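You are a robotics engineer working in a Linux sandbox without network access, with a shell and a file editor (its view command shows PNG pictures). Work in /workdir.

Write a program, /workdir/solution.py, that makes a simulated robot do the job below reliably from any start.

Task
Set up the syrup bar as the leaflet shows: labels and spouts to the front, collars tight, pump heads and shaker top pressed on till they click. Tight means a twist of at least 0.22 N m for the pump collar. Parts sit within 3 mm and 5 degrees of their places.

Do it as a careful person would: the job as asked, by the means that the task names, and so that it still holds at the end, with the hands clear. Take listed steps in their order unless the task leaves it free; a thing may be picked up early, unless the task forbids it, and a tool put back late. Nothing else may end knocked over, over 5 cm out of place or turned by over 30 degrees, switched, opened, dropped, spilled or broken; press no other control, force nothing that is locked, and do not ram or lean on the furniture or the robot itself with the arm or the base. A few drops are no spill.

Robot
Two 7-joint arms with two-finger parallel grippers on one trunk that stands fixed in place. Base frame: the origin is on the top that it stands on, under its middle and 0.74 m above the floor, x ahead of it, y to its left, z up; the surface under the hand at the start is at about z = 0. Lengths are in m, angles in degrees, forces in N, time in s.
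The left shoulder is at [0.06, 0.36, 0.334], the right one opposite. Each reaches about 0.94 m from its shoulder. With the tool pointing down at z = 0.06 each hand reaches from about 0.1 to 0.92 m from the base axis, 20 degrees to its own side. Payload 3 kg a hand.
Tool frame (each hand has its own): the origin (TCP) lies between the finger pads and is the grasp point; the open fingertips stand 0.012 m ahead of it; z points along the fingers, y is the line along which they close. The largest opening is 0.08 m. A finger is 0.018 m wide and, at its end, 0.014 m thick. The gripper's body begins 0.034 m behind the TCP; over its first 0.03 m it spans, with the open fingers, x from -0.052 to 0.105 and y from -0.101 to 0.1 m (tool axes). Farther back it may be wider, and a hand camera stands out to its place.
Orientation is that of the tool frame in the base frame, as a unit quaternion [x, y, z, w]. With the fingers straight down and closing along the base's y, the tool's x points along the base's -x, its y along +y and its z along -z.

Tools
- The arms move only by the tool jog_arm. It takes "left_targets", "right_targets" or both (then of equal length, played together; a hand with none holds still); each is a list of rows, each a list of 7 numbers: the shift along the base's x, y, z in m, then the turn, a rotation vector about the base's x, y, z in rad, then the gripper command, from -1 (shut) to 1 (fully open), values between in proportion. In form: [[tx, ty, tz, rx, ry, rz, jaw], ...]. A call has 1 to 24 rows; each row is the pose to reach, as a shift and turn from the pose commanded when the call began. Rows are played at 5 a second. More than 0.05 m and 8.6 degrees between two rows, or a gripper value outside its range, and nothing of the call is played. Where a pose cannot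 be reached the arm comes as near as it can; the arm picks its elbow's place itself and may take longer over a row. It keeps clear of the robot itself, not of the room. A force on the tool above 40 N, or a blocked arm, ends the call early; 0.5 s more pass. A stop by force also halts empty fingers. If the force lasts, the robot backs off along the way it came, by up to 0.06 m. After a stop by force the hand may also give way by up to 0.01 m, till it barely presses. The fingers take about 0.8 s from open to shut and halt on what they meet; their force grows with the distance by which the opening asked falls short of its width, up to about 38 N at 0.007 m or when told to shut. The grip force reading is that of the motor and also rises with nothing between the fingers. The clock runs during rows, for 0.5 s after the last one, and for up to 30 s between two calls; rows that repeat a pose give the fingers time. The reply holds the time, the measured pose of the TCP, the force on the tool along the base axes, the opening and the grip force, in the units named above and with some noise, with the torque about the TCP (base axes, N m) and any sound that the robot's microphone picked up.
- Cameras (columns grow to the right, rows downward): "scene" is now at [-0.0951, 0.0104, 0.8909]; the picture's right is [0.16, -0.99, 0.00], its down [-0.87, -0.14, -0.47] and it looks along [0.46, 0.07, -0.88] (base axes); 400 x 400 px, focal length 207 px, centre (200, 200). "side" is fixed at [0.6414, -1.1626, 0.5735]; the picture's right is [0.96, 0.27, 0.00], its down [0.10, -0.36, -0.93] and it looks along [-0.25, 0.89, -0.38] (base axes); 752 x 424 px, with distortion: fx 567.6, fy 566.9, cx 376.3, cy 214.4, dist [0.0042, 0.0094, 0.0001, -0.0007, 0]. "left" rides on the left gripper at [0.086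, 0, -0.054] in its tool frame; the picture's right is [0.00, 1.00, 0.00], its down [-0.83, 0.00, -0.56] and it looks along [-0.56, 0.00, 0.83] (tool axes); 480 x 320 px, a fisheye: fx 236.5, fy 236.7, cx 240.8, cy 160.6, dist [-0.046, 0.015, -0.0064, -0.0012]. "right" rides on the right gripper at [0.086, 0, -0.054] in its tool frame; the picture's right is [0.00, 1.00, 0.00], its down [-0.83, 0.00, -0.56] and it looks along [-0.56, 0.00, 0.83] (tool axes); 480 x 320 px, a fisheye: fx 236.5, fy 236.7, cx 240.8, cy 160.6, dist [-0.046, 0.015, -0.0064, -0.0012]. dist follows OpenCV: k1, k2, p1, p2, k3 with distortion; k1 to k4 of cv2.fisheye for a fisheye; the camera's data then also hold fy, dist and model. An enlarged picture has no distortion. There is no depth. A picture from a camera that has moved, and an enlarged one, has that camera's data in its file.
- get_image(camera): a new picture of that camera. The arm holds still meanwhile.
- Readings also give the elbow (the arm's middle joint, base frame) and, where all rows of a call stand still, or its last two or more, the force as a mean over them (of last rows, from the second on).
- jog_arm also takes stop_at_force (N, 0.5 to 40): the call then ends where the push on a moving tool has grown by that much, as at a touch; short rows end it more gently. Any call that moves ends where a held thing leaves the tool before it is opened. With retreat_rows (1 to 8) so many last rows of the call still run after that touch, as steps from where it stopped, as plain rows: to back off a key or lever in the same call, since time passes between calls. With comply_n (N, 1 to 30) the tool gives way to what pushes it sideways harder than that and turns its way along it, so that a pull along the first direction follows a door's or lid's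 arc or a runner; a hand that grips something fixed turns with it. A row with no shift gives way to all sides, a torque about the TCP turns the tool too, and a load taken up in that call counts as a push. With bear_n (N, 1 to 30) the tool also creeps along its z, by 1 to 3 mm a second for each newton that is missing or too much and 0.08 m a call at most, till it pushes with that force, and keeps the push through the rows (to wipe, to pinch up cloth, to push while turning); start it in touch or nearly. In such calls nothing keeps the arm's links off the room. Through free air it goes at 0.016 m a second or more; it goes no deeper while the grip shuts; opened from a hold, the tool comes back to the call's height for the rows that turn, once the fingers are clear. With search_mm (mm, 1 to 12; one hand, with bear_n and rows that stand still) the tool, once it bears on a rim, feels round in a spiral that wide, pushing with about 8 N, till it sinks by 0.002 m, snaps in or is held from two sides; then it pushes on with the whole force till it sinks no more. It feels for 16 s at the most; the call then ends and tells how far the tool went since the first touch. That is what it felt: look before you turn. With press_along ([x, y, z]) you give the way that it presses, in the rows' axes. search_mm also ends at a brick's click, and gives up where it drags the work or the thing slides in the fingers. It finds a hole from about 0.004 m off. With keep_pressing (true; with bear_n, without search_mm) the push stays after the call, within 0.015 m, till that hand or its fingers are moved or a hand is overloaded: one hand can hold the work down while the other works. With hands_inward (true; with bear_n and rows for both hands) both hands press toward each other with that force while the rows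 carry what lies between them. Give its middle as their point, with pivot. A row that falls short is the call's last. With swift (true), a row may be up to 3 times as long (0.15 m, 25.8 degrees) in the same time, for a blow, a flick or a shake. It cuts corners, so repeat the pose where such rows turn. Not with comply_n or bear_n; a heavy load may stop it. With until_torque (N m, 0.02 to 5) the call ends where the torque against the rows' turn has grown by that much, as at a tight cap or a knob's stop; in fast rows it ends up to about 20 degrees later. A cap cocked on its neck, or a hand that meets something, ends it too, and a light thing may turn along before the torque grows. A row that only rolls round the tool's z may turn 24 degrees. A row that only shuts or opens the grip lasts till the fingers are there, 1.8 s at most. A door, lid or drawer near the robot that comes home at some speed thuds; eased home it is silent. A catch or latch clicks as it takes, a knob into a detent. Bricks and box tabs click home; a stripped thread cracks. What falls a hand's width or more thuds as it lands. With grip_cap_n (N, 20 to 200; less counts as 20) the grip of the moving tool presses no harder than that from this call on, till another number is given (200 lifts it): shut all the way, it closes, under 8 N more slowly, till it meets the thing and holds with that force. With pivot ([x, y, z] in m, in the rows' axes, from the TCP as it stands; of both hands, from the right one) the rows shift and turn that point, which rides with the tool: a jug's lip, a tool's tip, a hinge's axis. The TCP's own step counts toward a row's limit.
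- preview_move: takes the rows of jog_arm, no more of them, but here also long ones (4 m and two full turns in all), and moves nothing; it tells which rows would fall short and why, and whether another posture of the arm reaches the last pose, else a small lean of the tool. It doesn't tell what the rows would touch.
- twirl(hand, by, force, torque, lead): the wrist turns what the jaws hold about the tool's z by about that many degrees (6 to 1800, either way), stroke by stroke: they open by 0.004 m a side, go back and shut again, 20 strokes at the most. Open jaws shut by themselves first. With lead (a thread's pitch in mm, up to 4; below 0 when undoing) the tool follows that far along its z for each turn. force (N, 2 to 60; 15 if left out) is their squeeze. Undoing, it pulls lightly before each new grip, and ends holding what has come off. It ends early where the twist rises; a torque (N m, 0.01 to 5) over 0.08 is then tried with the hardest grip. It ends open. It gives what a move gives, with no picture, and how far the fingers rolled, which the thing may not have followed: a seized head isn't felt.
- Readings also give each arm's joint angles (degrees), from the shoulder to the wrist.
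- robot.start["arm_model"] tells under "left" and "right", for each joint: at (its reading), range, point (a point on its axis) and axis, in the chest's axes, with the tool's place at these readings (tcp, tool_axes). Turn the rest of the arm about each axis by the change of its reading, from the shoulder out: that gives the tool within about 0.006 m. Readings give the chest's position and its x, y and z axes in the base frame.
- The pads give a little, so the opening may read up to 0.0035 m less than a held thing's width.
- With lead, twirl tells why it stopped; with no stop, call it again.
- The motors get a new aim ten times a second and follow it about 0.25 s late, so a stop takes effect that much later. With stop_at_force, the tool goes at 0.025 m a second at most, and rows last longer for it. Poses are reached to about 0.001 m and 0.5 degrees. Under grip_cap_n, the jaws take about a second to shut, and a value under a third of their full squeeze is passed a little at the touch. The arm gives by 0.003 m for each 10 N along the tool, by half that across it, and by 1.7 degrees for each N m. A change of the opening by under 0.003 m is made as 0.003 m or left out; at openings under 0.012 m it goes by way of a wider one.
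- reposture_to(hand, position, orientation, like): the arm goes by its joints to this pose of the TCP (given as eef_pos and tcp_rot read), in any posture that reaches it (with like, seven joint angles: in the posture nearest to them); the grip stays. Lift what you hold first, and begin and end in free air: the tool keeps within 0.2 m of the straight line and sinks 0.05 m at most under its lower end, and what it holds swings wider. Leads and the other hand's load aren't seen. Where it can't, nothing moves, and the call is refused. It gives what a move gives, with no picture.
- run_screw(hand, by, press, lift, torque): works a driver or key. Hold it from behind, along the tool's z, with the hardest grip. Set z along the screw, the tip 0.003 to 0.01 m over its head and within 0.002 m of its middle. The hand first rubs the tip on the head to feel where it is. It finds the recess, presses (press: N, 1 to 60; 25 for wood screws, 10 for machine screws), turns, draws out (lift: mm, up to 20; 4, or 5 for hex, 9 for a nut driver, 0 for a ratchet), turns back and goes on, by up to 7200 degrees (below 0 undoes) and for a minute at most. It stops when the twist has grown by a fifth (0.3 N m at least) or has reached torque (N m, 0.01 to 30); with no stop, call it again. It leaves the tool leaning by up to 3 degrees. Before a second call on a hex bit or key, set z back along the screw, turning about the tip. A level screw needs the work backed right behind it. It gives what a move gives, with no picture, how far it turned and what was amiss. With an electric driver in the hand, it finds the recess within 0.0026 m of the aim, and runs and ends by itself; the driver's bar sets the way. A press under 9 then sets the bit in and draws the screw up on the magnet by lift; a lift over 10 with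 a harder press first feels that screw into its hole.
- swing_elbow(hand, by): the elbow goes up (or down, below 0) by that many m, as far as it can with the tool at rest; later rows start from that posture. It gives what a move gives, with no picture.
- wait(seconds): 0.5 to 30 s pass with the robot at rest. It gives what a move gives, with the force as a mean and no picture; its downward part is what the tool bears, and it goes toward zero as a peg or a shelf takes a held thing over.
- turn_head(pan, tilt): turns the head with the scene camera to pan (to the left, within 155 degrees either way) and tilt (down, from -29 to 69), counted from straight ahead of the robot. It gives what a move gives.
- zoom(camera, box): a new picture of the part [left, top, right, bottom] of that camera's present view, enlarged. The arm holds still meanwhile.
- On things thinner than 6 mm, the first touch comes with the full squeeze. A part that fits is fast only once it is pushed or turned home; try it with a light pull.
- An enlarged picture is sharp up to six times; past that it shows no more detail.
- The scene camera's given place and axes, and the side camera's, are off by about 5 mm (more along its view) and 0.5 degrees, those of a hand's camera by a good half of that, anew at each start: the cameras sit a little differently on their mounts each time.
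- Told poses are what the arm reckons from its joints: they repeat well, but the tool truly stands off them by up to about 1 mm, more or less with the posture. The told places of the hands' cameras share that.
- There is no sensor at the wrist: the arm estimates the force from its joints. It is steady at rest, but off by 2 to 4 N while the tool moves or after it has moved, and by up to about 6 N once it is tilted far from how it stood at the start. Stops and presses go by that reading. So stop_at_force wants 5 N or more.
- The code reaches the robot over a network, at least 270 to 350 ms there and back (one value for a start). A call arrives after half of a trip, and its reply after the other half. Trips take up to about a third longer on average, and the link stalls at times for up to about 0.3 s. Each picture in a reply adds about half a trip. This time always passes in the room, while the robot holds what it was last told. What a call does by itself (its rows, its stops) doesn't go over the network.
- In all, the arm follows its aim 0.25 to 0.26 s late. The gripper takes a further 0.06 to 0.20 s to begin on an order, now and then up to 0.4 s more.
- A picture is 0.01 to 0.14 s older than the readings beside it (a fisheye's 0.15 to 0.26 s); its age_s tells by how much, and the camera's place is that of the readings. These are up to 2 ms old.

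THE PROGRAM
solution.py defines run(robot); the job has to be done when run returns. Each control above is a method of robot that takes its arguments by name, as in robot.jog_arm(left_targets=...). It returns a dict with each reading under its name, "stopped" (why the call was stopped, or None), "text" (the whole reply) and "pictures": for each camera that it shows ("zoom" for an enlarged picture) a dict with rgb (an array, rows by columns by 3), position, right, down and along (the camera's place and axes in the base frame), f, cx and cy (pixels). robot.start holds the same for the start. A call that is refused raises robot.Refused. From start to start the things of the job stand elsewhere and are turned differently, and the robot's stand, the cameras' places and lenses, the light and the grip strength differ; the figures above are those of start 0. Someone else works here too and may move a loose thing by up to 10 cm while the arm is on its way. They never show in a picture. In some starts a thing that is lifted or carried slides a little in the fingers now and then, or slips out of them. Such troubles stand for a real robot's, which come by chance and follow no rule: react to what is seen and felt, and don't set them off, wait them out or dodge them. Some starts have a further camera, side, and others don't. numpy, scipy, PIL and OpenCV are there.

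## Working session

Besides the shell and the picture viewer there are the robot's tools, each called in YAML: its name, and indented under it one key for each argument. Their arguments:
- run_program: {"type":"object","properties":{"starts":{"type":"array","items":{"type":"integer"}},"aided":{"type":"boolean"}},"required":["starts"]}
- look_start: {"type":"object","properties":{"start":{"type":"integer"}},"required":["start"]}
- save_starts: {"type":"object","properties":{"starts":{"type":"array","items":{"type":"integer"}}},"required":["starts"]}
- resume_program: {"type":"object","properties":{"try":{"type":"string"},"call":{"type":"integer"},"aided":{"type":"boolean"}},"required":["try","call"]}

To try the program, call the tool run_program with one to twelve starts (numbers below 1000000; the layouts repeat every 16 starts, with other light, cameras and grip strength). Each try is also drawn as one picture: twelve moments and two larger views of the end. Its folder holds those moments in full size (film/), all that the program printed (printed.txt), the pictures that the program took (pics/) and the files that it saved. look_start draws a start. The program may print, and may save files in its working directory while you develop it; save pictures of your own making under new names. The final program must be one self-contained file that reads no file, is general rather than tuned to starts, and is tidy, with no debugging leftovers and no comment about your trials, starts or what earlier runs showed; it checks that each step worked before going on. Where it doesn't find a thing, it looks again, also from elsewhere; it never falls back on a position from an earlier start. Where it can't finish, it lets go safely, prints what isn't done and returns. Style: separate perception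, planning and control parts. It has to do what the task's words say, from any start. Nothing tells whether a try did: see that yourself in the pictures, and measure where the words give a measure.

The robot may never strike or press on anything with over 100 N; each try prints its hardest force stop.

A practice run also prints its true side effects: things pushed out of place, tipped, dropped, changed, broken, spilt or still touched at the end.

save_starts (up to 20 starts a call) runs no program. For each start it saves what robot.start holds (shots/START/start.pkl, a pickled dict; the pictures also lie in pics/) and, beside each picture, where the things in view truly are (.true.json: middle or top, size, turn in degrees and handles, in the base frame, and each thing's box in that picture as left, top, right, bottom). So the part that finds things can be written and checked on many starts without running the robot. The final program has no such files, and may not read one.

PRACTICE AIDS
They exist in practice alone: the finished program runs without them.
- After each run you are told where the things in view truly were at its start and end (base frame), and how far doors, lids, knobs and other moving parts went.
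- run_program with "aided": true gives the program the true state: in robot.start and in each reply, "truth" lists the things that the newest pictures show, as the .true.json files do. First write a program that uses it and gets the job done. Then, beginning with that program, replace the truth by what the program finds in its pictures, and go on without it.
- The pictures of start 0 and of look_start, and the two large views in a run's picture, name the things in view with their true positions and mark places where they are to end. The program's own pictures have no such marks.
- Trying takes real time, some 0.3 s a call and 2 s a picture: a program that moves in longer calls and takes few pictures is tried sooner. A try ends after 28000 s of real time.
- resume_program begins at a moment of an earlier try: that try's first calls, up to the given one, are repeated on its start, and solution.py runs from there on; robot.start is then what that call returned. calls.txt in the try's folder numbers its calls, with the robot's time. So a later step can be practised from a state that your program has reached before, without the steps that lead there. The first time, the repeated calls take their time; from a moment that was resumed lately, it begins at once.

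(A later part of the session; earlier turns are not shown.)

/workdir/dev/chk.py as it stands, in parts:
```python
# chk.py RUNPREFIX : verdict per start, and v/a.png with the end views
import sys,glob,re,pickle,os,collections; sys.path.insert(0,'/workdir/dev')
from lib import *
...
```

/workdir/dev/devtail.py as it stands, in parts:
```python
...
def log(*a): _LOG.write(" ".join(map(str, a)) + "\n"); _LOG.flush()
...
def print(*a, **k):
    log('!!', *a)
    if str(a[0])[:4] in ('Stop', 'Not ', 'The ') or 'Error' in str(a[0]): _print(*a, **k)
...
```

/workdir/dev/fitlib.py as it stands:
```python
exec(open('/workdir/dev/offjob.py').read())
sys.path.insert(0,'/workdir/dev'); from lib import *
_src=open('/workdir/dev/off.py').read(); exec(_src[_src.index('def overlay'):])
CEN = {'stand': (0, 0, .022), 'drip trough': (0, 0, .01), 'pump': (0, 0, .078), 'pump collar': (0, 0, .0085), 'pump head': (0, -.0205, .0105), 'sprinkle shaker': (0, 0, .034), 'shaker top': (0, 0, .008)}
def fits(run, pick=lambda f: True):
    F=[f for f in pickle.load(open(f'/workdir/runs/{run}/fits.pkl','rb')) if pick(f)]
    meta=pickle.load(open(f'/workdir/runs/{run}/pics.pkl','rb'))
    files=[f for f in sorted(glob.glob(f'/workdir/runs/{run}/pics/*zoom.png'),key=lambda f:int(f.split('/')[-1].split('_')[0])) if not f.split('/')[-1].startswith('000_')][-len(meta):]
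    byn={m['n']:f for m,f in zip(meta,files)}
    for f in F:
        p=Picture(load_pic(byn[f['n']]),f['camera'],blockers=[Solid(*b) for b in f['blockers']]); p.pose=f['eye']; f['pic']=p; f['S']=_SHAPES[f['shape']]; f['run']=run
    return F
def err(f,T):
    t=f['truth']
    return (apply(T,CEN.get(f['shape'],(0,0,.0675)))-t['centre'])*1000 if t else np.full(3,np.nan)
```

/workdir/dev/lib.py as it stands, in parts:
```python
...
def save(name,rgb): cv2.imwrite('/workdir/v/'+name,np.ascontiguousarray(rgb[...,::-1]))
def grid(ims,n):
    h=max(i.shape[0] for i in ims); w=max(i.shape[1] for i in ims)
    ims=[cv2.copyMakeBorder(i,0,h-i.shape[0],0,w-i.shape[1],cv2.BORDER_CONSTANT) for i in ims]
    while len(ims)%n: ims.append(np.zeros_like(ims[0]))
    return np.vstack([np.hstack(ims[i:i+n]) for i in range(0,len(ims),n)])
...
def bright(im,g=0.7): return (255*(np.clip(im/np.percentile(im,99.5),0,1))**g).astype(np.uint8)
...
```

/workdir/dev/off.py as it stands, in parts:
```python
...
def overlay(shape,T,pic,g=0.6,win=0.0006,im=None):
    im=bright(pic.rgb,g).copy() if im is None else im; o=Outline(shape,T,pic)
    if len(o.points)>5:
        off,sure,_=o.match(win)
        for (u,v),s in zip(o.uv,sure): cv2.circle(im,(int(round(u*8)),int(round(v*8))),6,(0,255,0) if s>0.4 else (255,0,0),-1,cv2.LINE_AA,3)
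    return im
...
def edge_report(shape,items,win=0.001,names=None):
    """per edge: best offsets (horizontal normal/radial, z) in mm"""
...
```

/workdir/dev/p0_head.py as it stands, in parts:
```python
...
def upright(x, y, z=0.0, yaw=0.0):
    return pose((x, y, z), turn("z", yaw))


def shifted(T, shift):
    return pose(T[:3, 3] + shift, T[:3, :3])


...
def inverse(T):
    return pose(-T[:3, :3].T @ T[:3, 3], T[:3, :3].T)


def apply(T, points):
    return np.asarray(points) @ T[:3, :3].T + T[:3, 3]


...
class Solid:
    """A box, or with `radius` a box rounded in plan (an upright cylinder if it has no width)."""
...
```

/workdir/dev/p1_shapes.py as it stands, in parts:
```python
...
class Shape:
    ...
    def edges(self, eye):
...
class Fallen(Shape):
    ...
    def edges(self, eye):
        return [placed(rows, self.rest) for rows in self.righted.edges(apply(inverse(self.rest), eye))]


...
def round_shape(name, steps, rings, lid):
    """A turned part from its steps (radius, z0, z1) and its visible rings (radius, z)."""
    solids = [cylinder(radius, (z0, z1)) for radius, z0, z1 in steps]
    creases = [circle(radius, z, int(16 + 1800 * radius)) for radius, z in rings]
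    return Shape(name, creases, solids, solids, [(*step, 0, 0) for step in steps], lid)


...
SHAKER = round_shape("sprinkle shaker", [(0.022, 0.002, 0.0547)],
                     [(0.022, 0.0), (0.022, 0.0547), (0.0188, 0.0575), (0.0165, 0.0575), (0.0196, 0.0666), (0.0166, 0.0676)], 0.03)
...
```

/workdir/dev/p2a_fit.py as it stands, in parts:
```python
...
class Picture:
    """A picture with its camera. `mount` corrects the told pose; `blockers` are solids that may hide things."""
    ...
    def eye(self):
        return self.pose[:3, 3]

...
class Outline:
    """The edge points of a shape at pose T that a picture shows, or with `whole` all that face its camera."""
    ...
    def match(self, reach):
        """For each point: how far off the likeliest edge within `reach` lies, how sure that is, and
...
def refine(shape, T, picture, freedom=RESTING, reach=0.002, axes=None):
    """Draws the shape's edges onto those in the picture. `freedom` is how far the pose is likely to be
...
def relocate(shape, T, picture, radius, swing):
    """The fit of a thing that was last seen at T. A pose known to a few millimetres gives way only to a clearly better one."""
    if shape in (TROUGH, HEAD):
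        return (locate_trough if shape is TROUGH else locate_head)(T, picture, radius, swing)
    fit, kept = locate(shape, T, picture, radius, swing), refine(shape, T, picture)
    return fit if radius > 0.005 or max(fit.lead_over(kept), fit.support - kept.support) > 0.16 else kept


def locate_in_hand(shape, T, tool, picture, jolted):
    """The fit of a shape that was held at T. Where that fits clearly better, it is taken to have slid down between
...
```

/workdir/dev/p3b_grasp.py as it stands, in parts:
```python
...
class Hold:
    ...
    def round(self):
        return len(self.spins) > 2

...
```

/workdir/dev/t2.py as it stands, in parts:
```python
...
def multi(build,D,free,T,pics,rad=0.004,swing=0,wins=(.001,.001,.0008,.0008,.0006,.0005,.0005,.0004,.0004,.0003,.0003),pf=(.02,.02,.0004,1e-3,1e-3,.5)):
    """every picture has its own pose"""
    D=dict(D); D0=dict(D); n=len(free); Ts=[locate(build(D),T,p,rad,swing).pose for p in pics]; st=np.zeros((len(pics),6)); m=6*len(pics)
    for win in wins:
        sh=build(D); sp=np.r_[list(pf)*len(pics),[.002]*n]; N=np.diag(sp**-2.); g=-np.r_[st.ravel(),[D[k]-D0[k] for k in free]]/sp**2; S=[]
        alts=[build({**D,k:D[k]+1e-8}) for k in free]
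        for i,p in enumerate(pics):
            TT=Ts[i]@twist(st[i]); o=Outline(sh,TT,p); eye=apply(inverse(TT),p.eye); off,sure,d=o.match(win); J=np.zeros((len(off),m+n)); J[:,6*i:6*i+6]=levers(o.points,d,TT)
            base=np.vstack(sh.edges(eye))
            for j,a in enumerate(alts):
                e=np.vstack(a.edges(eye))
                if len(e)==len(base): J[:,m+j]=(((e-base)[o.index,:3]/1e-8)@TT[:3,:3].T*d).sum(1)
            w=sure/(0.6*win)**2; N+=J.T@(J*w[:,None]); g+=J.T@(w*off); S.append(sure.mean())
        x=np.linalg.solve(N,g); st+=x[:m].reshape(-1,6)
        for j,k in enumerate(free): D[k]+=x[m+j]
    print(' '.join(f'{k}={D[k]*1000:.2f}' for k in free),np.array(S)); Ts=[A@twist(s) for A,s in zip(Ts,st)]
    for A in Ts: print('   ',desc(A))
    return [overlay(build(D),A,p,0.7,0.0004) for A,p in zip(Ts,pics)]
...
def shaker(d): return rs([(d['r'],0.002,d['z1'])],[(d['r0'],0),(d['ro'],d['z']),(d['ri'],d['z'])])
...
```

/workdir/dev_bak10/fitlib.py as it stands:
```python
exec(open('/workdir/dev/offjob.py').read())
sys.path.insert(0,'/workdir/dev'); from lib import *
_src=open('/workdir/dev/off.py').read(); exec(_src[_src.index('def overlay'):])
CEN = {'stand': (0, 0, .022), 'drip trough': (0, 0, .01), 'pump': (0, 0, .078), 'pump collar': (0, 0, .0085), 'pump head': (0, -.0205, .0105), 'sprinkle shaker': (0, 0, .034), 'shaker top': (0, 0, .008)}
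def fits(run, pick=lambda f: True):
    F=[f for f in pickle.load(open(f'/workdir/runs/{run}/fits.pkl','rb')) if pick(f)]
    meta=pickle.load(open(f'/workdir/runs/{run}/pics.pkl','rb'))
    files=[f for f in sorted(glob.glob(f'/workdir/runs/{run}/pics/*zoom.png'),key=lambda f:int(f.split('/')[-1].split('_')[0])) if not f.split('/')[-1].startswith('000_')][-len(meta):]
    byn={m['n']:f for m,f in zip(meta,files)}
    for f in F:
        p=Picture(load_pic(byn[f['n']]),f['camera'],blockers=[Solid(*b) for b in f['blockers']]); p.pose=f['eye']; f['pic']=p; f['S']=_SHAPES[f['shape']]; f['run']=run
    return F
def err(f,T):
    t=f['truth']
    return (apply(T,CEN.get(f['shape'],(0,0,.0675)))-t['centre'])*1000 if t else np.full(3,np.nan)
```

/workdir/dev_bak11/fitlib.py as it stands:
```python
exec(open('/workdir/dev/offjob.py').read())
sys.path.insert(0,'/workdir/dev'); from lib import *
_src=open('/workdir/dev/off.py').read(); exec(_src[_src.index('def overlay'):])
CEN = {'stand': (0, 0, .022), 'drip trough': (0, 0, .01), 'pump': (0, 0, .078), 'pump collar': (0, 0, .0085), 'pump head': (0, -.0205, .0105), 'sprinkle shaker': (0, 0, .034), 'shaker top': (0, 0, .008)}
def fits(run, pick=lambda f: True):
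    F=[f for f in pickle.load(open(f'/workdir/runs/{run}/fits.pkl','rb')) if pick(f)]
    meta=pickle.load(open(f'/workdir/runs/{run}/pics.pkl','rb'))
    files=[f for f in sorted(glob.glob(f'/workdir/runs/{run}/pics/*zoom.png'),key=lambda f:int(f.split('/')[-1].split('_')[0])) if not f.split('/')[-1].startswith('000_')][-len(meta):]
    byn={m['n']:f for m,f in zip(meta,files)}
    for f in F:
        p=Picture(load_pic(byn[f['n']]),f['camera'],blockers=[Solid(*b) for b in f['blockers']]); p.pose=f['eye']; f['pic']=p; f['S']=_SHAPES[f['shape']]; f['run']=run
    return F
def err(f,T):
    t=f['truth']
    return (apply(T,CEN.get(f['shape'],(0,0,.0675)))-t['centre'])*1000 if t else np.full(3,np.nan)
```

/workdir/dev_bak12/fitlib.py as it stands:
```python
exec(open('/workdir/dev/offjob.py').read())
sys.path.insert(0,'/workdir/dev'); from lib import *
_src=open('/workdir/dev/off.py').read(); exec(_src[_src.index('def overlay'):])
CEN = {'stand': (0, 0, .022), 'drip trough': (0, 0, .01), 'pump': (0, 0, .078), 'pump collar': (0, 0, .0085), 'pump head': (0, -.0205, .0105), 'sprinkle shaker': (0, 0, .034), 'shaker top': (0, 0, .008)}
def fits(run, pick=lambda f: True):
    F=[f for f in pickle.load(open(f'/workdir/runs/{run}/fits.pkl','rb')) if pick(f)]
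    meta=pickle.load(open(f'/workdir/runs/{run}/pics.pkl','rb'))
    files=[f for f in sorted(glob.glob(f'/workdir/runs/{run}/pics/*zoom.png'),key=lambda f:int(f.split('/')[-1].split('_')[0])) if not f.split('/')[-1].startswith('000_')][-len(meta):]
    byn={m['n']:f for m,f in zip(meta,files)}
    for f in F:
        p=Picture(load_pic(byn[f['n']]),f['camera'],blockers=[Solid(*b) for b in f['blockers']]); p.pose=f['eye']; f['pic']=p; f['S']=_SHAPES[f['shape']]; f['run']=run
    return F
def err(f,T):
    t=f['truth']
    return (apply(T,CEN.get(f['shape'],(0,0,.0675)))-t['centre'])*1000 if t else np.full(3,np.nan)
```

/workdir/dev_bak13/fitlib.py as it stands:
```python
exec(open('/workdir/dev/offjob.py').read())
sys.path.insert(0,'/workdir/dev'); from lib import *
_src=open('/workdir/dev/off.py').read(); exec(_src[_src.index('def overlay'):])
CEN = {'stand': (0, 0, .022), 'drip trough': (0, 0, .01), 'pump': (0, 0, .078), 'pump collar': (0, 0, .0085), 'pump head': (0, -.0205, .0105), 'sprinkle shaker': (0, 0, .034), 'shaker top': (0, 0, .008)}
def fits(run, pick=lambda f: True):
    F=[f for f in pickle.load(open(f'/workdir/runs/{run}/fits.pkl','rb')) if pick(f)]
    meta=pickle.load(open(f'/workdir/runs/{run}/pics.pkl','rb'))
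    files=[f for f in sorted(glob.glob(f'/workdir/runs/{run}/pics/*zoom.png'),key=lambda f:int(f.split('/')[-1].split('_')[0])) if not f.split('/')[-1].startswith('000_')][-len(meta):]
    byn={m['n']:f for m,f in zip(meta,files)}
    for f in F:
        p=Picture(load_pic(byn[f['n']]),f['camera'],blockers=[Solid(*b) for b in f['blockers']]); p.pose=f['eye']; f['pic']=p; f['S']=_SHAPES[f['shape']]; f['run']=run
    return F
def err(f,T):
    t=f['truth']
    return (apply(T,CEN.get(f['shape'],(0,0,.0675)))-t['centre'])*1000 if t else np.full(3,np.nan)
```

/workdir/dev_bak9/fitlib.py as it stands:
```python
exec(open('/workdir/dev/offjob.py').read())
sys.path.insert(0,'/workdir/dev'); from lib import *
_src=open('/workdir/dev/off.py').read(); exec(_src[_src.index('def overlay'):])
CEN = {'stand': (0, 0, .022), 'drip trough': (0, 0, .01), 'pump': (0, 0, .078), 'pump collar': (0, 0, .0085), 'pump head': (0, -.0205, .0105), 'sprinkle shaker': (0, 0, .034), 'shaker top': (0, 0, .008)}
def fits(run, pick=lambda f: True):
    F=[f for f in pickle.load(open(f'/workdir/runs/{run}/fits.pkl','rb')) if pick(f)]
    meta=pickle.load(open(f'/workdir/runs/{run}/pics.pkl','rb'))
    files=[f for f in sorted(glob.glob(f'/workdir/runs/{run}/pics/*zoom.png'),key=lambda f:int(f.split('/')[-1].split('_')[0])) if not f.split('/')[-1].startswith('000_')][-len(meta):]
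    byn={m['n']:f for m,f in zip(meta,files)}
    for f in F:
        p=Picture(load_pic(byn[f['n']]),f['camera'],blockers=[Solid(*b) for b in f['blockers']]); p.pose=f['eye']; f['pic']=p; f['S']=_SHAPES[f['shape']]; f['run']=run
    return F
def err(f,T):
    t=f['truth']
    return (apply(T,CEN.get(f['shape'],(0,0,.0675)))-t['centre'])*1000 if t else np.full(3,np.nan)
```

```bash
cd /workdir; export OMP_NUM_THREADS=1 OPENBLAS_NUM_THREADS=1; cat > dev/t54.py <<'E'
exec(open('/workdir/dev/fitlib.py').read())
ims=[]
for run,n in [('036_start147',533),('038_start165',548),('039_start182',561),('042_start211',567),('042_start211',577),('044_start225',547)]:
    f=fits(run,lambda f:f['n']==n and f['shape']=='sprinkle shaker')[0]; p=f['pic']; t=f['truth']
    T=upright(*t['centre'][:2],f['T'][2,3])
    print(run,n,f['args'],f['T'][2,3],(p.eye-T[:3,3]).round(3))
    ims+=[cv2.resize(bright(p.rgb),(330,330)),cv2.resize(overlay(SHAKER,f['fit'],p),(330,330))]
save('a.png',grid(ims,4))
E
python3 dev/t54.py
```

```text
036_start147 533 (0.003, 0.03490658503988659) 0.0 [ 0.001 -0.095  0.056]
038_start165 548 (0.003, 0.03490658503988659) 0.0 [ 0.086 -0.051  0.053]
039_start182 561 (0.003, 0.03490658503988659) 0.0 [-0.047  0.004  0.133]
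042_start211 567 (0.003, 0.03490658503988659) 0.0 [-0.    -0.091  0.053]
042_start211 577 (0.003, 0.03490658503988659) 0.0 [-0.047 -0.079  0.072]
044_start225 547 (0.003, 0.03490658503988659) 0.0 [ 0.047 -0.084  0.076]
```

View /workdir/v/a.png

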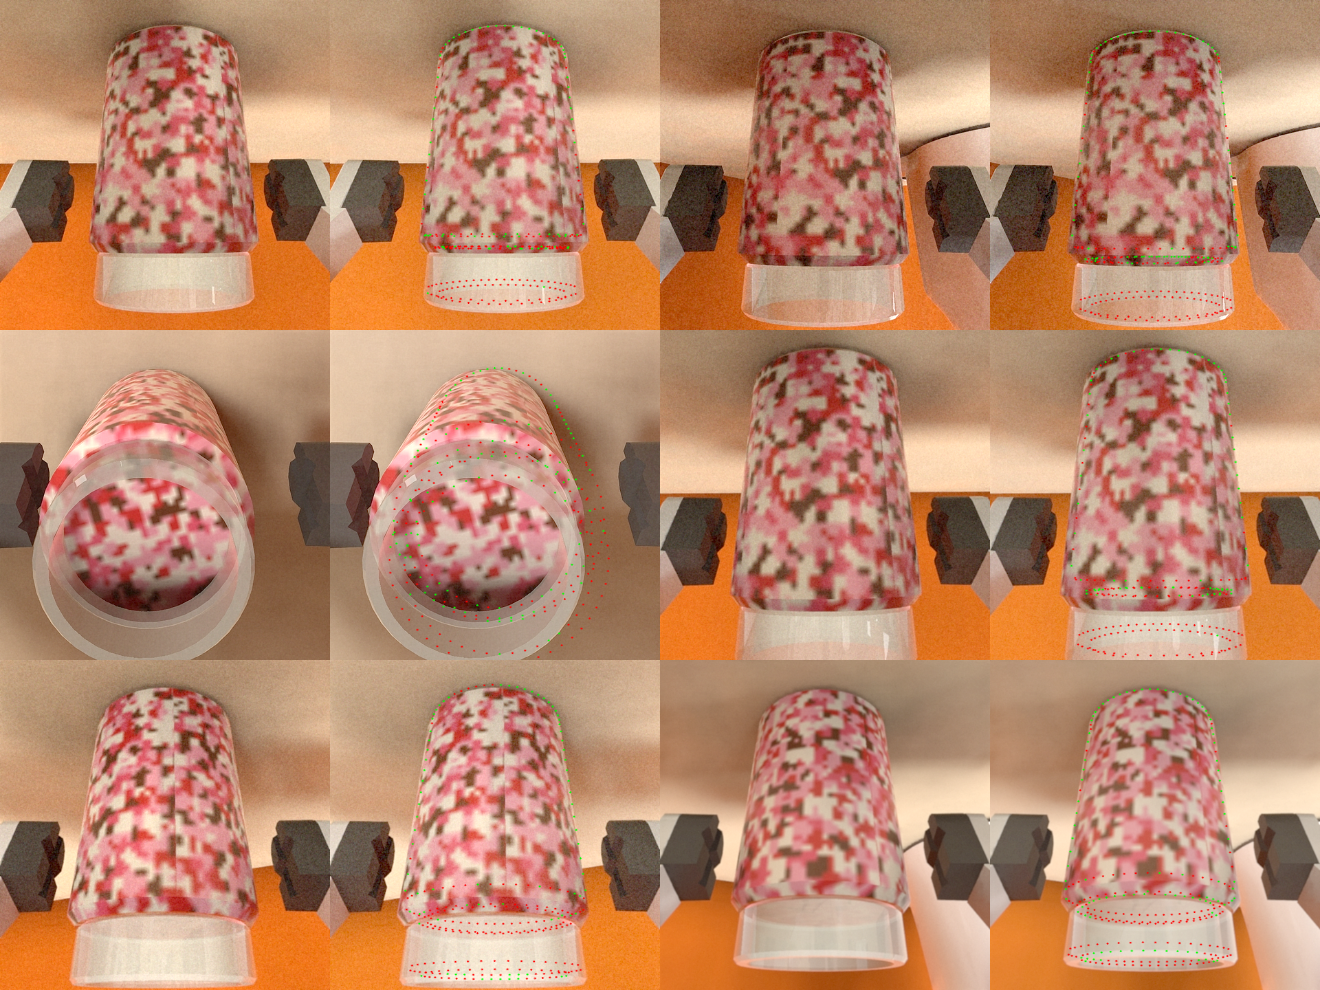

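```bash
cd /workdir; export OMP_NUM_THREADS=1 OPENBLAS_NUM_THREADS=1; cat > dev/t54.py <<'E'
exec(open('/workdir/dev/fitlib.py').read())
ims=[]
for run,n in [('036_start147',533),('039_start182',561),('044_start225',547),('044_start225',544),('044_start226',None),('044_start222',None)]:
    F=fits(run,lambda f:(f['n']==n or n is None) and f['shape']=='sprinkle shaker' and f['kind']=='rest')
    if not F: continue
    f=F[-1]; p=f['pic']; t=f['truth']
    T=upright(*t['centre'][:2],f['T'][2,3])
    print(run,f['n'],f['args'],f['T'][2,3],(p.eye-T[:3,3]).round(3),f['support'],err(f,f['fit']))
    ims+=[overlay(SHAKER,T,p)]
save('a.png',grid(ims,3))
E
python3 dev/t54.py
```

```text
036_start147 533 (0.003, 0.03490658503988659) 0.0 [ 0.001 -0.095  0.056] 0.2598197798393973 [ 0.921  2.752 -0.049]
039_start182 561 (0.003, 0.03490658503988659) 0.0 [-0.047  0.004  0.133] 0.29317008832710306 [ 0.761  4.363 -0.006]
044_start225 547 (0.003, 0.03490658503988659) 0.0 [ 0.047 -0.084  0.076] 0.2858550091296662 [-0.667  0.886  0.003]
044_start225 544 (0.012, 0.10471975511965978) 0.0 [ 0.056 -0.1    0.143] 0.48577036297324294 [-0.398 -0.031  0.093]
044_start226 540 (0.005, 0.06981317007977318) 0.015972994421960814 [-0.044  0.022  0.2  ] 0.5591822065003479 [-0.154 -1.28  -0.068]
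044_start222 597 (0.005, 0.06981317007977318) 0.016008699460384693 [ 0.086 -0.046  0.15 ] 0.4981193186838165 [0.033 1.066 0.107]
```

View /workdir/v/a.png

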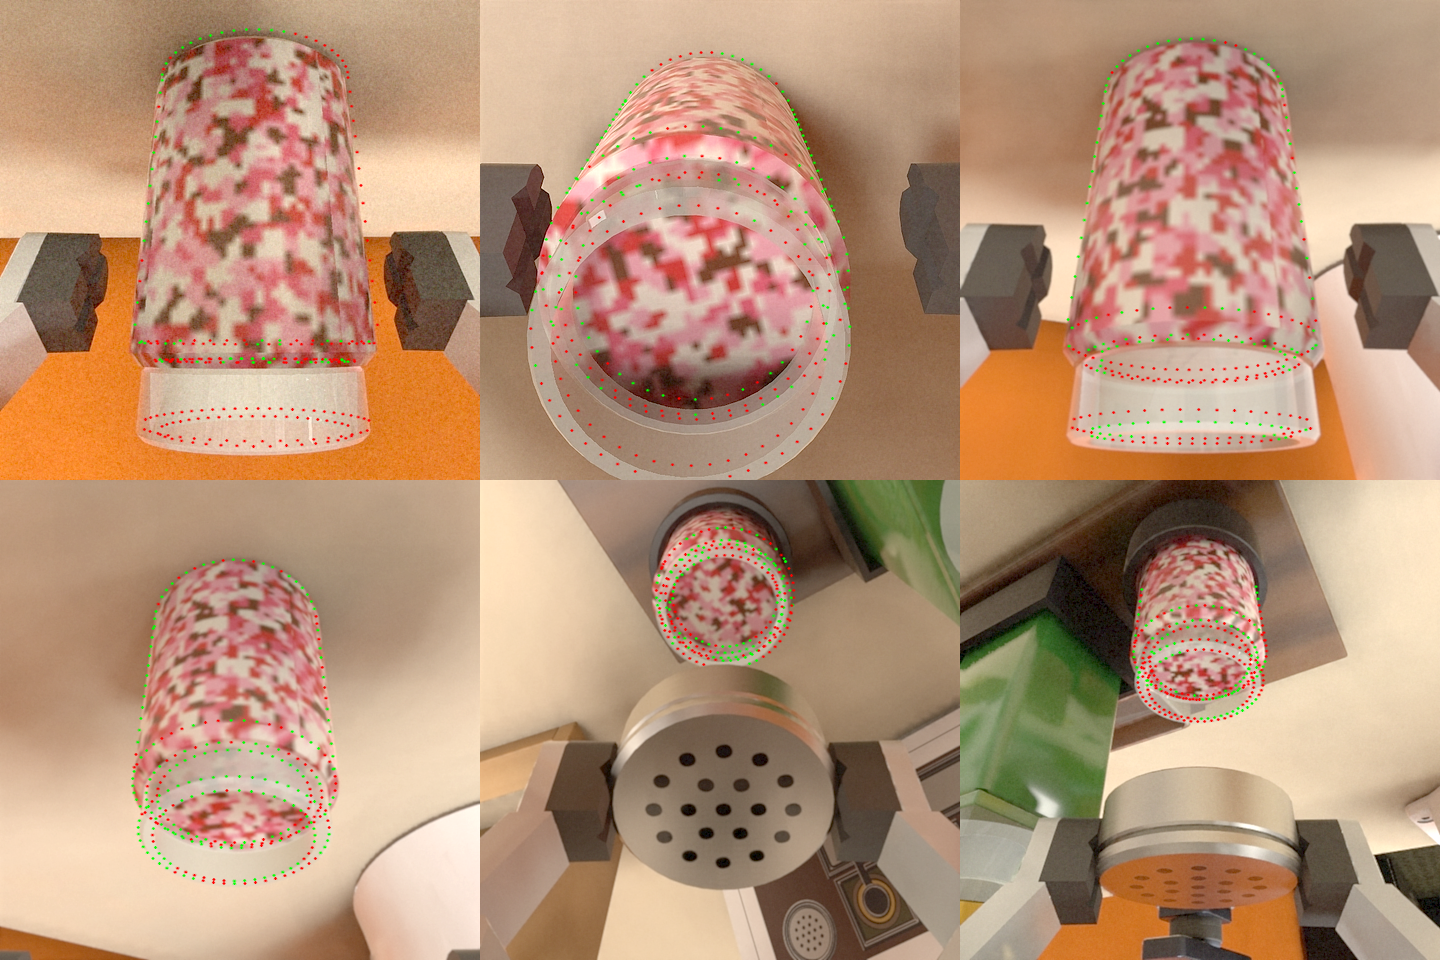

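```bash
cd /workdir; export OMP_NUM_THREADS=1 OPENBLAS_NUM_THREADS=1; cat > dev/t55.py <<'E'
exec(open('/workdir/dev/fitlib.py').read())
import pickle
items=[]
for run in sorted(r.split('/')[-1] for r in glob.glob('/workdir/runs/0[34]*')):
    if run[:3] not in ('036','038','039','041','042','044'): continue
    try: F=fits(run,lambda f:f['shape']=='sprinkle shaker' and f['truth'] and f['truth']['tilt']<3)
    except Exception as e: continue
    for f in F:
        p=f['pic']; p.logarithm=None; items.append(f)
print(len(items)); pickle.dump([{**{k:v for k,v in f.items() if k not in('S','pic')},'rgb':f['pic'].rgb,'pv':{k:v for k,v in vars(f['pic']).items() if k in('told','pose','focal','centre','fisheye','size','camera')}} for f in items],open('/workdir/v/shaker.pkl','wb'))
E
python3 dev/t55.py
cat > dev/shk.py <<'E'
exec(open('/workdir/dev/fitlib.py').read())
ITEMS=pickle.load(open('/workdir/v/shaker.pkl','rb'))
def pic_of(f):
    p=Picture.__new__(Picture); vars(p).update(f['pv']); p.rgb=f['rgb']; p.blockers=[Solid(*b) for b in f['blockers']]; p._tones={}
    p.logarithm=np.log(p.rgb+np.float32(0.15*np.percentile(p.rgb[::4,::4],75)+2)); return p
def truth_pose(f):
    c=f['truth']['centre']; return upright(c[0],c[1],c[2]-.034 if f['kind']=='hand' else f['T'][2,3])
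E
cat > dev/t56.py <<'E'
exec(open('/workdir/dev/shk.py').read())
def build(D):
    return round_shape("sprinkle shaker", [(D['rb'], 0.002, 0.0547),], [(D['r0'],D['z0']),(D['r1'],D['z1']),(D['r2'],D['z2']),(D['r3'],D['z3']),(D['r4'],D['z4']),(D['r5'],D['z5'])],0.03)
def full(D):
    s=build(D); s.barrels=s.barrels+[(D['rn'],.058,.0665,0,0)]; return s
D=dict(rb=.022,r0=.022,z0=0.0,r1=.022,z1=.0547,r2=.0188,z2=.0575,r3=.0196,z3=.0675,r4=.0166,z4=.068,r5=.0165,z5=.0575,rn=.0194)
sel=[f for f in ITEMS if f['kind']=='rest' and np.linalg.norm(f['pv']['pose'][:3,3]-f['T'][:3,3])<.19][::2]
P=[pic_of(f) for f in sel]; T0=[truth_pose(f) for f in sel]; X=np.zeros((len(sel),3)); keys=list(D); print(len(sel))
for win in (.0012,.001,.0008,.0006,.0005,.0005,.0004,.0004):
    sh=full(D); alts=[full({**D,k:D[k]+1e-7}) for k in keys]; n=len(keys)
    N=np.eye(n)/.002**2; g=np.zeros(n); parts=[]; S=collections.defaultdict(list) if 'collections' in globals() else None
    for i,(p,T) in enumerate(zip(P,T0)):
        TT=shifted(T,X[i]); o=Outline(sh,TT,p); eye=apply(inverse(TT),p.eye); off,sure,d=o.match(win); p._tones={}
        base=np.vstack(sh.edges(eye)); J=np.zeros((len(off),n))
        for j,a in enumerate(alts):
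            e=np.vstack(a.edges(eye))
            if len(e)==len(base): J[:,j]=(((e-base)[o.index,:3]/1e-7)*d).sum(1)
        w=sure*.3/(0.6*win)**2; pr=np.array([.0006,.0006,.0003])**-2.
        A=np.diag(pr)+d.T@(d*w[:,None]); B=d.T@(J*w[:,None]); a=d.T@(w*off)-pr*X[i]; Ai=np.linalg.inv(A)
        N+=J.T@(J*w[:,None])-B.T@Ai@B; g+=J.T@(w*off)-B.T@Ai@a; parts.append((Ai,B,a,sure.mean()))
    x=np.linalg.solve(N,g)*1.5
    for j,k in enumerate(keys): D[k]+=x[j]
    for i,(Ai,B,a,_) in enumerate(parts): X[i]+=Ai@(a-B@x)
    print(win,' '.join(f'{k}={D[k]*1000:.2f}' for k in keys),'sup %.3f'%np.mean([q[3] for q in parts]),(X.std(0)*1000).round(2),(X.mean(0)*1000).round(2))
print(edge_report(full(D),[(shifted(T,x),p) for T,x,p in zip(T0,X,P)],.0005))
E
python3 dev/t56.py
```

```text
319
89
0.0012 rb=21.90 r0=21.70 z0=0.52 r1=21.99 z1=54.76 r2=18.86 z2=57.63 r3=19.54 z3=67.62 r4=16.53 z4=68.30 r5=16.61 z5=57.60 rn=19.47 sup 0.478 [0.21 0.2  0.07] [-0.   -0.01 -0.02]
0.001 rb=21.91 r0=21.54 z0=0.56 r1=22.02 z1=54.72 r2=18.97 z2=57.69 r3=19.56 z3=67.63 r4=16.45 z4=68.35 r5=16.68 z5=57.63 rn=19.50 sup 0.507 [0.31 0.29 0.12] [ 0.01  0.02 -0.01]
0.0008 rb=21.93 r0=21.48 z0=0.65 r1=22.04 z1=54.71 r2=19.06 z2=57.79 r3=19.57 z3=67.66 r4=16.40 z4=68.37 r5=16.72 z5=57.72 rn=19.50 sup 0.500 [0.38 0.35 0.15] [ 0.04  0.02 -0.01]
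0.0006 rb=21.96 r0=21.44 z0=0.65 r1=22.05 z1=54.69 r2=19.11 z2=57.83 r3=19.58 z3=67.64 r4=16.39 z4=68.37 r5=16.75 z5=57.77 rn=19.49 sup 0.473 [0.42 0.39 0.17] [ 0.05  0.02 -0.01]
0.0005 rb=21.98 r0=21.41 z0=0.64 r1=22.05 z1=54.67 r2=19.14 z2=57.86 r3=19.58 z3=67.63 r4=16.39 z4=68.37 r5=16.78 z5=57.82 rn=19.50 sup 0.454 [0.45 0.43 0.18] [ 0.06  0.01 -0.01]
0.0005 rb=21.99 r0=21.41 z0=0.69 r1=22.05 z1=54.65 r2=19.15 z2=57.88 r3=19.57 z3=67.62 r4=16.39 z4=68.37 r5=16.80 z5=57.86 rn=19.50 sup 0.466 [0.47 0.45 0.19] [ 0.07  0.01 -0.  ]
0.0004 rb=22.01 r0=21.44 z0=0.72 r1=22.05 z1=54.64 r2=19.16 z2=57.89 r3=19.57 z3=67.61 r4=16.40 z4=68.37 r5=16.81 z5=57.88 rn=19.50 sup 0.432 [0.48 0.47 0.2 ] [ 0.08  0.   -0.  ]
0.0004 rb=22.01 r0=21.45 z0=0.75 r1=22.04 z1=54.64 r2=19.16 z2=57.90 r3=19.57 z3=67.60 r4=16.40 z4=68.37 r5=16.81 z5=57.90 rn=19.51 sup 0.438 [0.49 0.49 0.2 ] [ 0.09 -0.   -0.  ]
{np.int64(-221): (array([ 0.003, -0.   ]), np.float64(0.7041279936352162), np.float64(0.09307760135493817), 2220), np.int64(-196): (array([-0.002,  0.   ]), np.float64(0.6248432476359086), np.float64(0.09745591531868528), 356), np.int64(0): (array([-0.004,  0.026]), np.float64(0.5794760417148639), np.float64(0.15385331195486487), 1160), np.int64(1): (array([-0.006, -0.004]), np.float64(0.3596807281824118), np.float64(0.1387746470978545), 4690), np.int64(2): (array([0.   , 0.004]), np.float64(0.4571031781226186), np.float64(0.12747781630874014), 4246), np.int64(3): (array([-0.003, -0.007]), np.float64(0.5178838254998241), np.float64(0.09275929852438887), 4210), np.int64(4): (array([ 0.001, -0.001]), np.float64(0.5754062633873216), np.float64(0.07267499383086785), 3759), np.int64(5): (array([-0.002,  0.017]), np.float64(0.37330713065741017), np.float64(0.12544449626702325), 3917)}
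```

```bash
cd /workdir; export OMP_NUM_THREADS=1 OPENBLAS_NUM_THREADS=1; cat > dev/t57.py <<'E'
exec(open('/workdir/dev/shk.py').read())
import collections
R=dict(foot=(.0215,.0007),sh=(.022,.0547),nb=(.0191,.0579),to=(.0195,.0676),ti=(.0164,.0683),fill=(.0168,.0579))
def mk(names,neck=1,twice=0):
    s=round_shape("sprinkle shaker",[(0.022,0.002,0.0547)],[R[n] for n in names.split()],0.03)
    s.barrels=s.barrels*(1+twice)+[(.0195,.058,.067,0,0)]*neck*(1+twice); return s
V={'old':SHAKER,'all':mk('foot sh nb to ti fill'),'all2':mk('foot sh nb to ti fill',1,1),'nosh':mk('foot nb to ti fill'),'few':mk('foot nb to ti'),'few2':mk('foot nb to ti',1,1)}
V={k:v for k,v in V.items() if k in sys.argv[1:]}
st=collections.defaultdict(list)
for f in ITEMS:
    p=pic_of(f)
    for k,S in V.items():
        fit=locate_in_hand(S,f['T'],f['tool'],p,False) if f['kind']=='hand' else relocate(S,f['T'],p,*f['args'])
        kind=f['kind'] if f['kind']=='hand' else ('ring' if f['T'][2,3]>.01 else 'table')+str(f['args'][0])
        st[kind,k].append((np.linalg.norm(err(f,fit.pose)),fit.support))
for k,v in sorted(st.items()):
    v=np.array(v); print(k,len(v),'err',np.percentile(v[:,0],[50,80,95,100]).round(1),'sup',np.percentile(v[:,1],[0,5,50]).round(2))
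E
python3 dev/t57.py old all all2 > v/o1.txt & python3 dev/t57.py nosh few few2 > v/o2.txt; wait; cat v/o1.txt v/o2.txt | sort
```

```text
('hand', 'all') 60 err [1.1 1.5 2.2 2.3] sup [0.34 0.43 0.5 ]
('hand', 'all2') 60 err [1.1 1.5 2.3 2.4] sup [0.37 0.46 0.52]
('hand', 'few') 60 err [1.  1.5 2.2 2.5] sup [0.36 0.49 0.59]
('hand', 'few2') 60 err [1.1 1.7 2.3 2.5] sup [0.4  0.51 0.61]
('hand', 'nosh') 60 err [1.1 1.5 2.2 2.3] sup [0.35 0.48 0.55]
('hand', 'old') 60 err [1.6 2.3 2.9 3.4] sup [0.3  0.37 0.51]
('ring0.005', 'all') 60 err [0.8 1.4 1.8 2.1] sup [0.28 0.34 0.49]
('ring0.005', 'all2') 60 err [0.7 1.3 1.9 2.1] sup [0.36 0.36 0.51]
('ring0.005', 'few') 60 err [1.  1.3 1.9 2.7] sup [0.31 0.34 0.57]
('ring0.005', 'few2') 60 err [1.  1.3 2.  2.7] sup [0.31 0.34 0.58]
('ring0.005', 'nosh') 60 err [0.8 1.3 1.8 2.6] sup [0.3  0.33 0.53]
('ring0.005', 'old') 60 err [1.  1.4 1.9 2.4] sup [0.3  0.35 0.51]
('ring0.008', 'all') 60 err [0.9 1.4 1.9 3.1] sup [0.36 0.43 0.51]
('ring0.008', 'all2') 60 err [0.9 1.4 1.9 2.9] sup [0.37 0.45 0.53]
('ring0.008', 'few') 60 err [1.  1.4 1.9 2.8] sup [0.42 0.48 0.59]
('ring0.008', 'few2') 60 err [1.  1.4 1.9 2.7] sup [0.43 0.5  0.6 ]
('ring0.008', 'nosh') 60 err [0.9 1.4 1.9 3. ] sup [0.37 0.46 0.56]
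('ring0.008', 'old') 60 err [1.1 1.6 2.5 2.7] sup [0.32 0.35 0.47]
('table0.002', 'all') 3 err [1.  1.1 1.1 1.2] sup [0.45 0.45 0.52]
('table0.002', 'all2') 3 err [1.1 1.1 1.1 1.1] sup [0.46 0.47 0.56]
('table0.002', 'few') 3 err [1.  1.1 1.1 1.1] sup [0.48 0.5  0.61]
('table0.002', 'few2') 3 err [1.1 1.1 1.1 1.1] sup [0.5  0.51 0.64]
('table0.002', 'nosh') 3 err [1.1 1.1 1.1 1.1] sup [0.46 0.47 0.55]
('table0.002', 'old') 3 err [0.8 0.8 0.8 0.9] sup [0.43 0.44 0.52]
('table0.003', 'all') 68 err [1.1 1.9 3.  7.5] sup [0.21 0.3  0.44]
('table0.003', 'all2') 68 err [1.1 1.7 2.8 7.7] sup [0.21 0.35 0.46]
('table0.003', 'few') 68 err [1.1 1.8 3.1 7.6] sup [0.21 0.36 0.54]
('table0.003', 'few2') 68 err [1.1 1.7 2.5 7.3] sup [0.3  0.42 0.55]
('table0.003', 'nosh') 68 err [1.1 1.9 3.  7.6] sup [0.21 0.34 0.5 ]
('table0.003', 'old') 68 err [1.7 2.8 3.6 5. ] sup [0.22 0.26 0.37]
('table0.012', 'all') 68 err [1.1 1.5 2.1 6.1] sup [0.32 0.38 0.49]
('table0.012', 'all2') 68 err [1.1 1.5 2.  5.7] sup [0.32 0.38 0.5 ]
('table0.012', 'few') 68 err [1.2 1.7 2.7 5.7] sup [0.36 0.39 0.54]
('table0.012', 'few2') 68 err [1.2 1.7 2.7 5.7] sup [0.36 0.39 0.56]
('table0.012', 'nosh') 68 err [ 1.1  1.7  2.9 12.3] sup [0.29 0.36 0.5 ]
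('table0.012', 'old') 68 err [1.4 2.1 3.1 8.2] sup [0.33 0.36 0.5 ]
```

```bash
cd /workdir; cat dev/p2b_find.py | cut -c1-190; grep -h 'found sprinkle' runs/04[1-4]*/log.txt | head -5
```

```text
# ======================================================================================================
# Perception, part 2: finding the things on the table
# ======================================================================================================

WHOLE_AREA = np.array([[-0.02, 0.78], [-0.85, 0.85]])


@dataclass
class Paint:
    """The tint that a thing shows at the points `core` (its brightness, redness and blueness against the table's),
    and the share of its edges that can be made out from afar."""
    core: np.ndarray
    tint: tuple
    spread: tuple
    clarity: float = 0.62

    def likeness(self, colours, table):
        tints = np.float32(colours - table) @ np.float32([[1 / 3, 1, 0], [1 / 3, -1, -1], [1 / 3, 0, 1]])
        return np.exp(-0.5 * (tints - np.float32(self.tint)) ** 2 @ np.float32(self.spread) ** -2)


def lattice(xs, ys, zs):
    return np.stack(np.meshgrid(xs, ys, zs), -1).reshape(-1, 3)


def rings(z, *radii):
    return np.vstack([circle(radius, z, 12)[:, :3] for radius in radii])


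FLASK_CORE = lattice((-0.02, 0.02), (-0.02, 0.02), (0.04, 0.06, 0.08, 0.09, 0.1))
PAINTS = {
    STAND: Paint(lattice(np.linspace(-0.18, 0.18, 12), (-0.05, 0, 0.05), [0.03]), (-0.8, 0, 0.1), (0.35, 0.17, 0.14), 0.5),
    RACK: Paint(lattice((-0.1, -0.052, 0, 0.052, 0.1), (-0.015, 0, 0.015), [RACK_Z]), (-0.1, 0.12, -0.17), (0.3, 0.08, 0.08), 0.72),
    TROUGH: Paint(lattice(np.linspace(-0.13, 0.13, 9), (-0.01, 0, 0.01), [0.02]), (0.1, -0.07, 0.13), (0.45, 0.12, 0.09), 0.56),
    FLASKS[0]: Paint(FLASK_CORE, (0.05, 0, -0.2), (0.3, 0.07, 0.08)),
    FLASKS[1]: Paint(FLASK_CORE, (-0.86, 0.14, 0.02), (0.35, 0.16, 0.1)),
    FLASKS[2]: Paint(FLASK_CORE, (-0.72, 0.6, 0.15), (0.35, 0.22, 0.12)),
    FLASKS[3]: Paint(FLASK_CORE, (-0.5, -0.45, -0.32), (0.35, 0.2, 0.17)),
    SHAKER: Paint(rings(0.03, 0.007, 0.014, 0.02), (-0.07, 0.23, 0.14), (0.3, 0.12, 0.08), 0.38),
    HEAD: Paint(rings(0.02, 0.007), (-0.75, -0.1, 0.17), (0.35, 0.12, 0.1), 0.7),
    COLLAR: Paint(rings(0.017, 0.012), (-0.05, 0.1, -0.54), (0.7, 0.15, 0.2), 0.6),
    TOP: Paint(rings(0.0177, 0.01, 0.018), (0.1, -0.08, 0.14), (0.6, 0.15, 0.12), 0.48),
}


def fallen_paint(shape):
    """A fallen part shows its tint about its axis, and fewer of its edges."""
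    paint = replace(PAINTS[COLLAR], tint=(-0.75, 0.25, -0.65), spread=(0.45, 0.15, 0.2), clarity=0.7) if shape.kind is COLLAR else PAINTS[shape.kind]
    heights = paint.core[:, 2] if shape.kind in FLASKS else apply(inverse(shape.rest), shape.lid * UP)[2]
    core = apply(shape.rest, paint.core * [0.5, 0.5, 0] + np.outer(heights, UP)) if shape.righted is shape.kind else paint.core
    return replace(paint, core=core, clarity=0.85 * paint.clarity)


PAINTS.update({shape: fallen_paint(shape) for kind in PAINTS for shape in FALLEN.get(kind, [])})
PAINTS[LYING_PUMP] = Paint(
    apply(LYING_PUMP.rest, np.vstack([lattice([0], [0], np.arange(0.03, 0.15, 0.015)), lattice([0], span(0, 0.005), (0.085, 0.11))])),
    (0.28, -0.06, 0.11), (0.3, 0.08, 0.04), 0.9)


def plan_view(picture, z, step, area):
    """The colours of an enlarged picture on a level grid at height z, the grid's x and y, and where the picture shows it."""
    x, y = (np.arange(low, high, step) for low, high in area)
    probes = lattice(x[::4] + 1.5 * step, y[::4] + 1.5 * step, [z])
    shown = picture.shows(picture.project(probes)) & ~hidden(probes, picture.eye, picture.blockers)
    shown = shown.reshape(len(y[::4]), -1).repeat(4, 0).repeat(4, 1)[:len(y), :len(x)]
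    lens = np.vstack([np.column_stack([np.diag(picture.focal), picture.centre]), UP]) @ inverse(picture.pose)[:3]
    warp = lens @ [[step, 0, x[0]], [0, step, y[0]], [0, 0, z], [0, 0, 1]]
    image = picture.tones(0.4 * step / picture.grain(probes.mean(0))).image
    colours = cv2.warpPerspective(image, warp, (len(x), len(y)), None, cv2.INTER_LINEAR | cv2.WARP_INVERSE_MAP, cv2.BORDER_REPLICATE)
    return colours, (x, y), shown


def table_colour(picture, area):
    colours, _, shown = plan_view(picture, 0, 0.004, area)
    return np.median(colours[shown] if shown.any() else colours.reshape(-1, 3), axis=0)


def table_edges(picture, table):
    """The table's area, from where its colour ends at the sides and from the dark gap at its far edge."""
    colours, (x, y), shown = plan_view(picture, 0, 0.004, np.array([[0.3, 0.92], [-1.0, 1.0]]))
    plain = Paint(None, (-0.1, 0, 0), (0.45, 0.12, 0.15)).likeness(colours, table) > 0.25
    share = (plain & shown)[:, x < 0.75].sum(1) / shown[:, x < 0.75].sum(1).clip(1)
    left = y[(y > 0.42) & ((ndimage.maximum_filter1d(share, 15, origin=-7) < 0.2) | (y == y[-1]))][0]
    brightness = np.median(colours[(y > left - 1.0) & (y < left)].mean(-1), axis=0)
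    far = x[x > 0.7][np.gradient(brightness)[x > 0.7].argmin()]
    return np.array([[WHOLE_AREA[0, 0], far], [WHOLE_AREA[1, 0], left]])


def lid_template(shape, yaw, step, half):
    """Layers that correlate with edge directions along the lid's outline and with the right colour inside it."""
    rows, spin = np.vstack(shape.edges(UP)), np.exp(1j * yaw)
    rows = rows[np.abs(rows[:, 2] - shape.lid) < 0.0025]
    edge, along, core = ((v[:, 0] + 1j * v[:, 1]) * spin for v in (rows, rows[:, 3:], PAINTS[shape].core))
    template = np.zeros((2 * half + 1, 2 * half + 1, 3), np.float32)
    for layer, places, weights in ((0, edge, -(along ** 2).real), (1, edge, -(along ** 2).imag), (2, core, 0.5)):
        cells = tuple(np.round(v / step).astype(int) + half for v in (places.imag, places.real))
        np.add.at(template[..., layer], cells, weights / len(places))
    return template


def lid_matches(shape, picture, area, table):
    """Upright poses within the area at which the picture looks most like the shape's lid, the best first."""
    step = max(np.clip(shape.radius / 30, 0.0008, 0.003), picture.grain(np.r_[area.mean(1), 0]))
    half = int(shape.radius / step) + 1
    colours, (x, y), shown = plan_view(picture, shape.lid, step, area + [-half * step, half * step])
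    if shown.sum() < 100:
        return
    image = cv2.GaussianBlur(colours, (0, 0), 0.6)
    noise = np.median(np.linalg.norm(np.diff(image, axis=1), axis=-1)[shown[:, 1:]]) + 0.004
    likeness = PAINTS[shape].likeness(cv2.GaussianBlur(colours, (0, 0), 0.0015 / step), table) * shown
    layers = cv2.GaussianBlur(np.dstack([Tones(image, noise, 1).edges * shown[..., None], likeness]), (0, 0), 0.6)
    likely = cv2.dilate(cv2.GaussianBlur(likeness, (0, 0), 0.005 / step), np.ones((int(max(0.025, shape.radius) / step),) * 2)) > 0.35
    patches = ndimage.find_objects(ndimage.label(likely[half:-half, half:-half])[0])
    best, best_yaw = np.zeros((2, len(y) - 2 * half, len(x) - 2 * half), np.float32)
    for yaw in np.linspace(0, shape.symmetry, int(shape.symmetry * half / 2.5) + 1, endpoint=False):
        template = lid_template(shape, yaw, step, half)
        for patch in patches:
            score = cv2.matchTemplate(layers[tuple(slice(s.start, s.stop + 2 * half) for s in patch)], template, cv2.TM_CCORR)
            best_yaw[patch][score > best[patch]], best[patch] = yaw, np.maximum(best[patch], score)
    while best.max() > 0.2:
        row, column = map(int, np.unravel_index(best.argmax(), best.shape))
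        yield upright(x[half + column], y[half + row], 0, float(best_yaw[row, column]))
        cv2.circle(best, (column, row), int(min(1.5 * shape.radius, 0.035) / step), 0, -1)


def spot(shape, picture, area, count, taken=(), freedom=RESTING):
    """Sightings (score, pose) of the shape standing within the area and clear of the solids `taken`, the surest first."""
    table, paint, found = table_colour(picture, area), PAINTS[shape], []
    for T in lid_matches(shape, picture, area, table):
        if len(taken) and distances(taken, apply(T, paint.core * [1, 1, 0] + 0.01 * UP)).min() < 0:
            continue
        yaws = (0, np.pi) if shape is STAND else (0,)
        slack = (0.009 + shape.radius / 6, np.pi) if isinstance(shape, Fallen) else (0.009, 0)
        fit = max((locate(shape, T @ upright(0, 0, 0, yaw), picture, *slack, freedom) for yaw in yaws), key=lambda fit: fit.support)
        colours = sample(picture.tones(1).image, picture.project(apply(fit.pose, paint.core)))
        hue = paint.likeness(np.median(colours, axis=0), table) ** 0.3
        share = len(fit.sure) / len(Outline(shape, fit.pose, picture, whole=True).points)
        found.append((fit.support / paint.clarity * hue * min(1, share / 0.7), fit.pose))
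        if sum(score > 0.9 for score, _ in found) >= count or len(found) == count + 8:
            break
    return sorted(found, key=lambda sighting: -sighting[0])


def spot_leaflet(picture, area):
    guesses = [upright(0.56, area[1, 1] - 0.65, 0, yaw) for yaw in np.arange(-115, -64, 2.5) * DEG]
    starts = search(LEAFLET, guesses, grid_of(0.006, (0.16, 0, 0), (0, 0.35, 0)), picture, 0.006, 2)
    return max((locate(LEAFLET, start, picture, 0.035, 2 * DEG) for start in starts), key=lambda fit: fit.support)


def label_signs(T, picture):
    """For each face of a flask that the picture shows well (by quarter turns from its front): how much it looks like
    the label, whose dark band ends in a sharp, level edge above a line of lettering. Blank faces show reflections."""
    x, z = np.arange(-0.015, 0.015, 0.0004), np.arange(0.052, 0.086, 0.0004)
    signs = {}
    for quarter in range(4):
        face = T @ upright(0, 0, 0, quarter * np.pi / 2)
        points = apply(face, lattice(x, [-0.025], z)).reshape(len(x), len(z), 3)
        uv, probes = picture.project(points), points[::12, ::12].reshape(-1, 3)
        facing = unit(picture.eye - points.mean((0, 1))) @ -face[:3, 1]
        if facing > 0.27 and picture.shows(uv).all() and hidden(probes, picture.eye, picture.blockers).mean() < 0.2:
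            brightness = sample(picture.tones(0.7).image, uv).mean(-1)
            steps = np.percentile(brightness[:, :-8] - brightness[:, 8:], 15, axis=0)[np.abs(z[4:-4] - 0.0755) < 0.004]
            lines = np.median(cv2.morphologyEx(brightness, cv2.MORPH_BLACKHAT, np.ones((1, 31))), axis=0)[np.abs(z - 0.069) < 0.003]
            signs[quarter] = np.cbrt(max(steps.max(), 0.0) ** 2 * lines.max())
    return signs
   #34 found sprinkle shaker [382. 637.   0.] ERR [6.9 9.3 0. ] yaw -0.0 tilt 0.0/0
   #35 found sprinkle shaker [374. 415.   0.] ERR [-5.4 -5.9  0. ] yaw 0.0 tilt 0.0/0
   #85 found sprinkle shaker [452. 488.   0.] ERR [  5.4 -10.7  -0. ] yaw -0.0 tilt 0.0/0
   #35 found sprinkle shaker [339. 175.   0.] ERR [1.9 2.2 0. ] yaw -0.0 tilt 0.0/0
   #35 found sprinkle shaker [334. 305.   0.] ERR [ 1.9  4.4 -0. ] yaw -0.0 tilt 0.0/0
```

```bash
cd /workdir; export OMP_NUM_THREADS=1 OPENBLAS_NUM_THREADS=1; cat > dev/t58.py <<'E'
exec(open('/workdir/dev/shk.py').read())
R=dict(foot=(.0215,.0007),sh=(.022,.0547),nb=(.0191,.0579),to=(.0195,.0676),ti=(.0164,.0683),fill=(.0168,.0579))
S=round_shape("sprinkle shaker",[(0.022,0.002,0.0547)],list(R.values()),0.03); S.barrels=2*(S.barrels+[(.0195,.058,.067,0,0)])
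ims=[]
for f in ITEMS:
    if f['kind']=='hand' or f['args'][0]<.008: continue
    p=pic_of(f); fit=relocate(S,f['T'],p,*f['args']); e=err(f,fit.pose)
    if np.linalg.norm(e)>2.4:
        g=refine(S,truth_pose(f),p)
        print(f['run'],f['n'],e.round(1),round(fit.support,2),'from truth',err(f,g.pose).round(1),round(g.support,2),'start',err(f,f['T']).round(1)); ims.append(overlay(S,fit.pose,p))
save('a.png',grid(ims[:3],3))
E
python3 dev/t58.py
```

```text
038_start163 555 [ 2.5  1.4 -0.3] 0.45 from truth [1.9 0.  0.1] 0.35 start [2.  0.1 0. ]
041_start191 548 [ 1.3  5.5 -0. ] 0.32 from truth [ 0.6  0.3 -0. ] 0.45 start [2.2 2.9 0. ]
041_start195 562 [ 2.4 -1.7 -0.1] 0.38 from truth [ 0.6 -0.7 -0. ] 0.23 start [-5.6 -6.7  0. ]
042_start211 564 [0.1 2.4 0. ] 0.34 from truth [0.2 1.6 0. ] 0.27 start [-5.4 -3.  -0. ]
```

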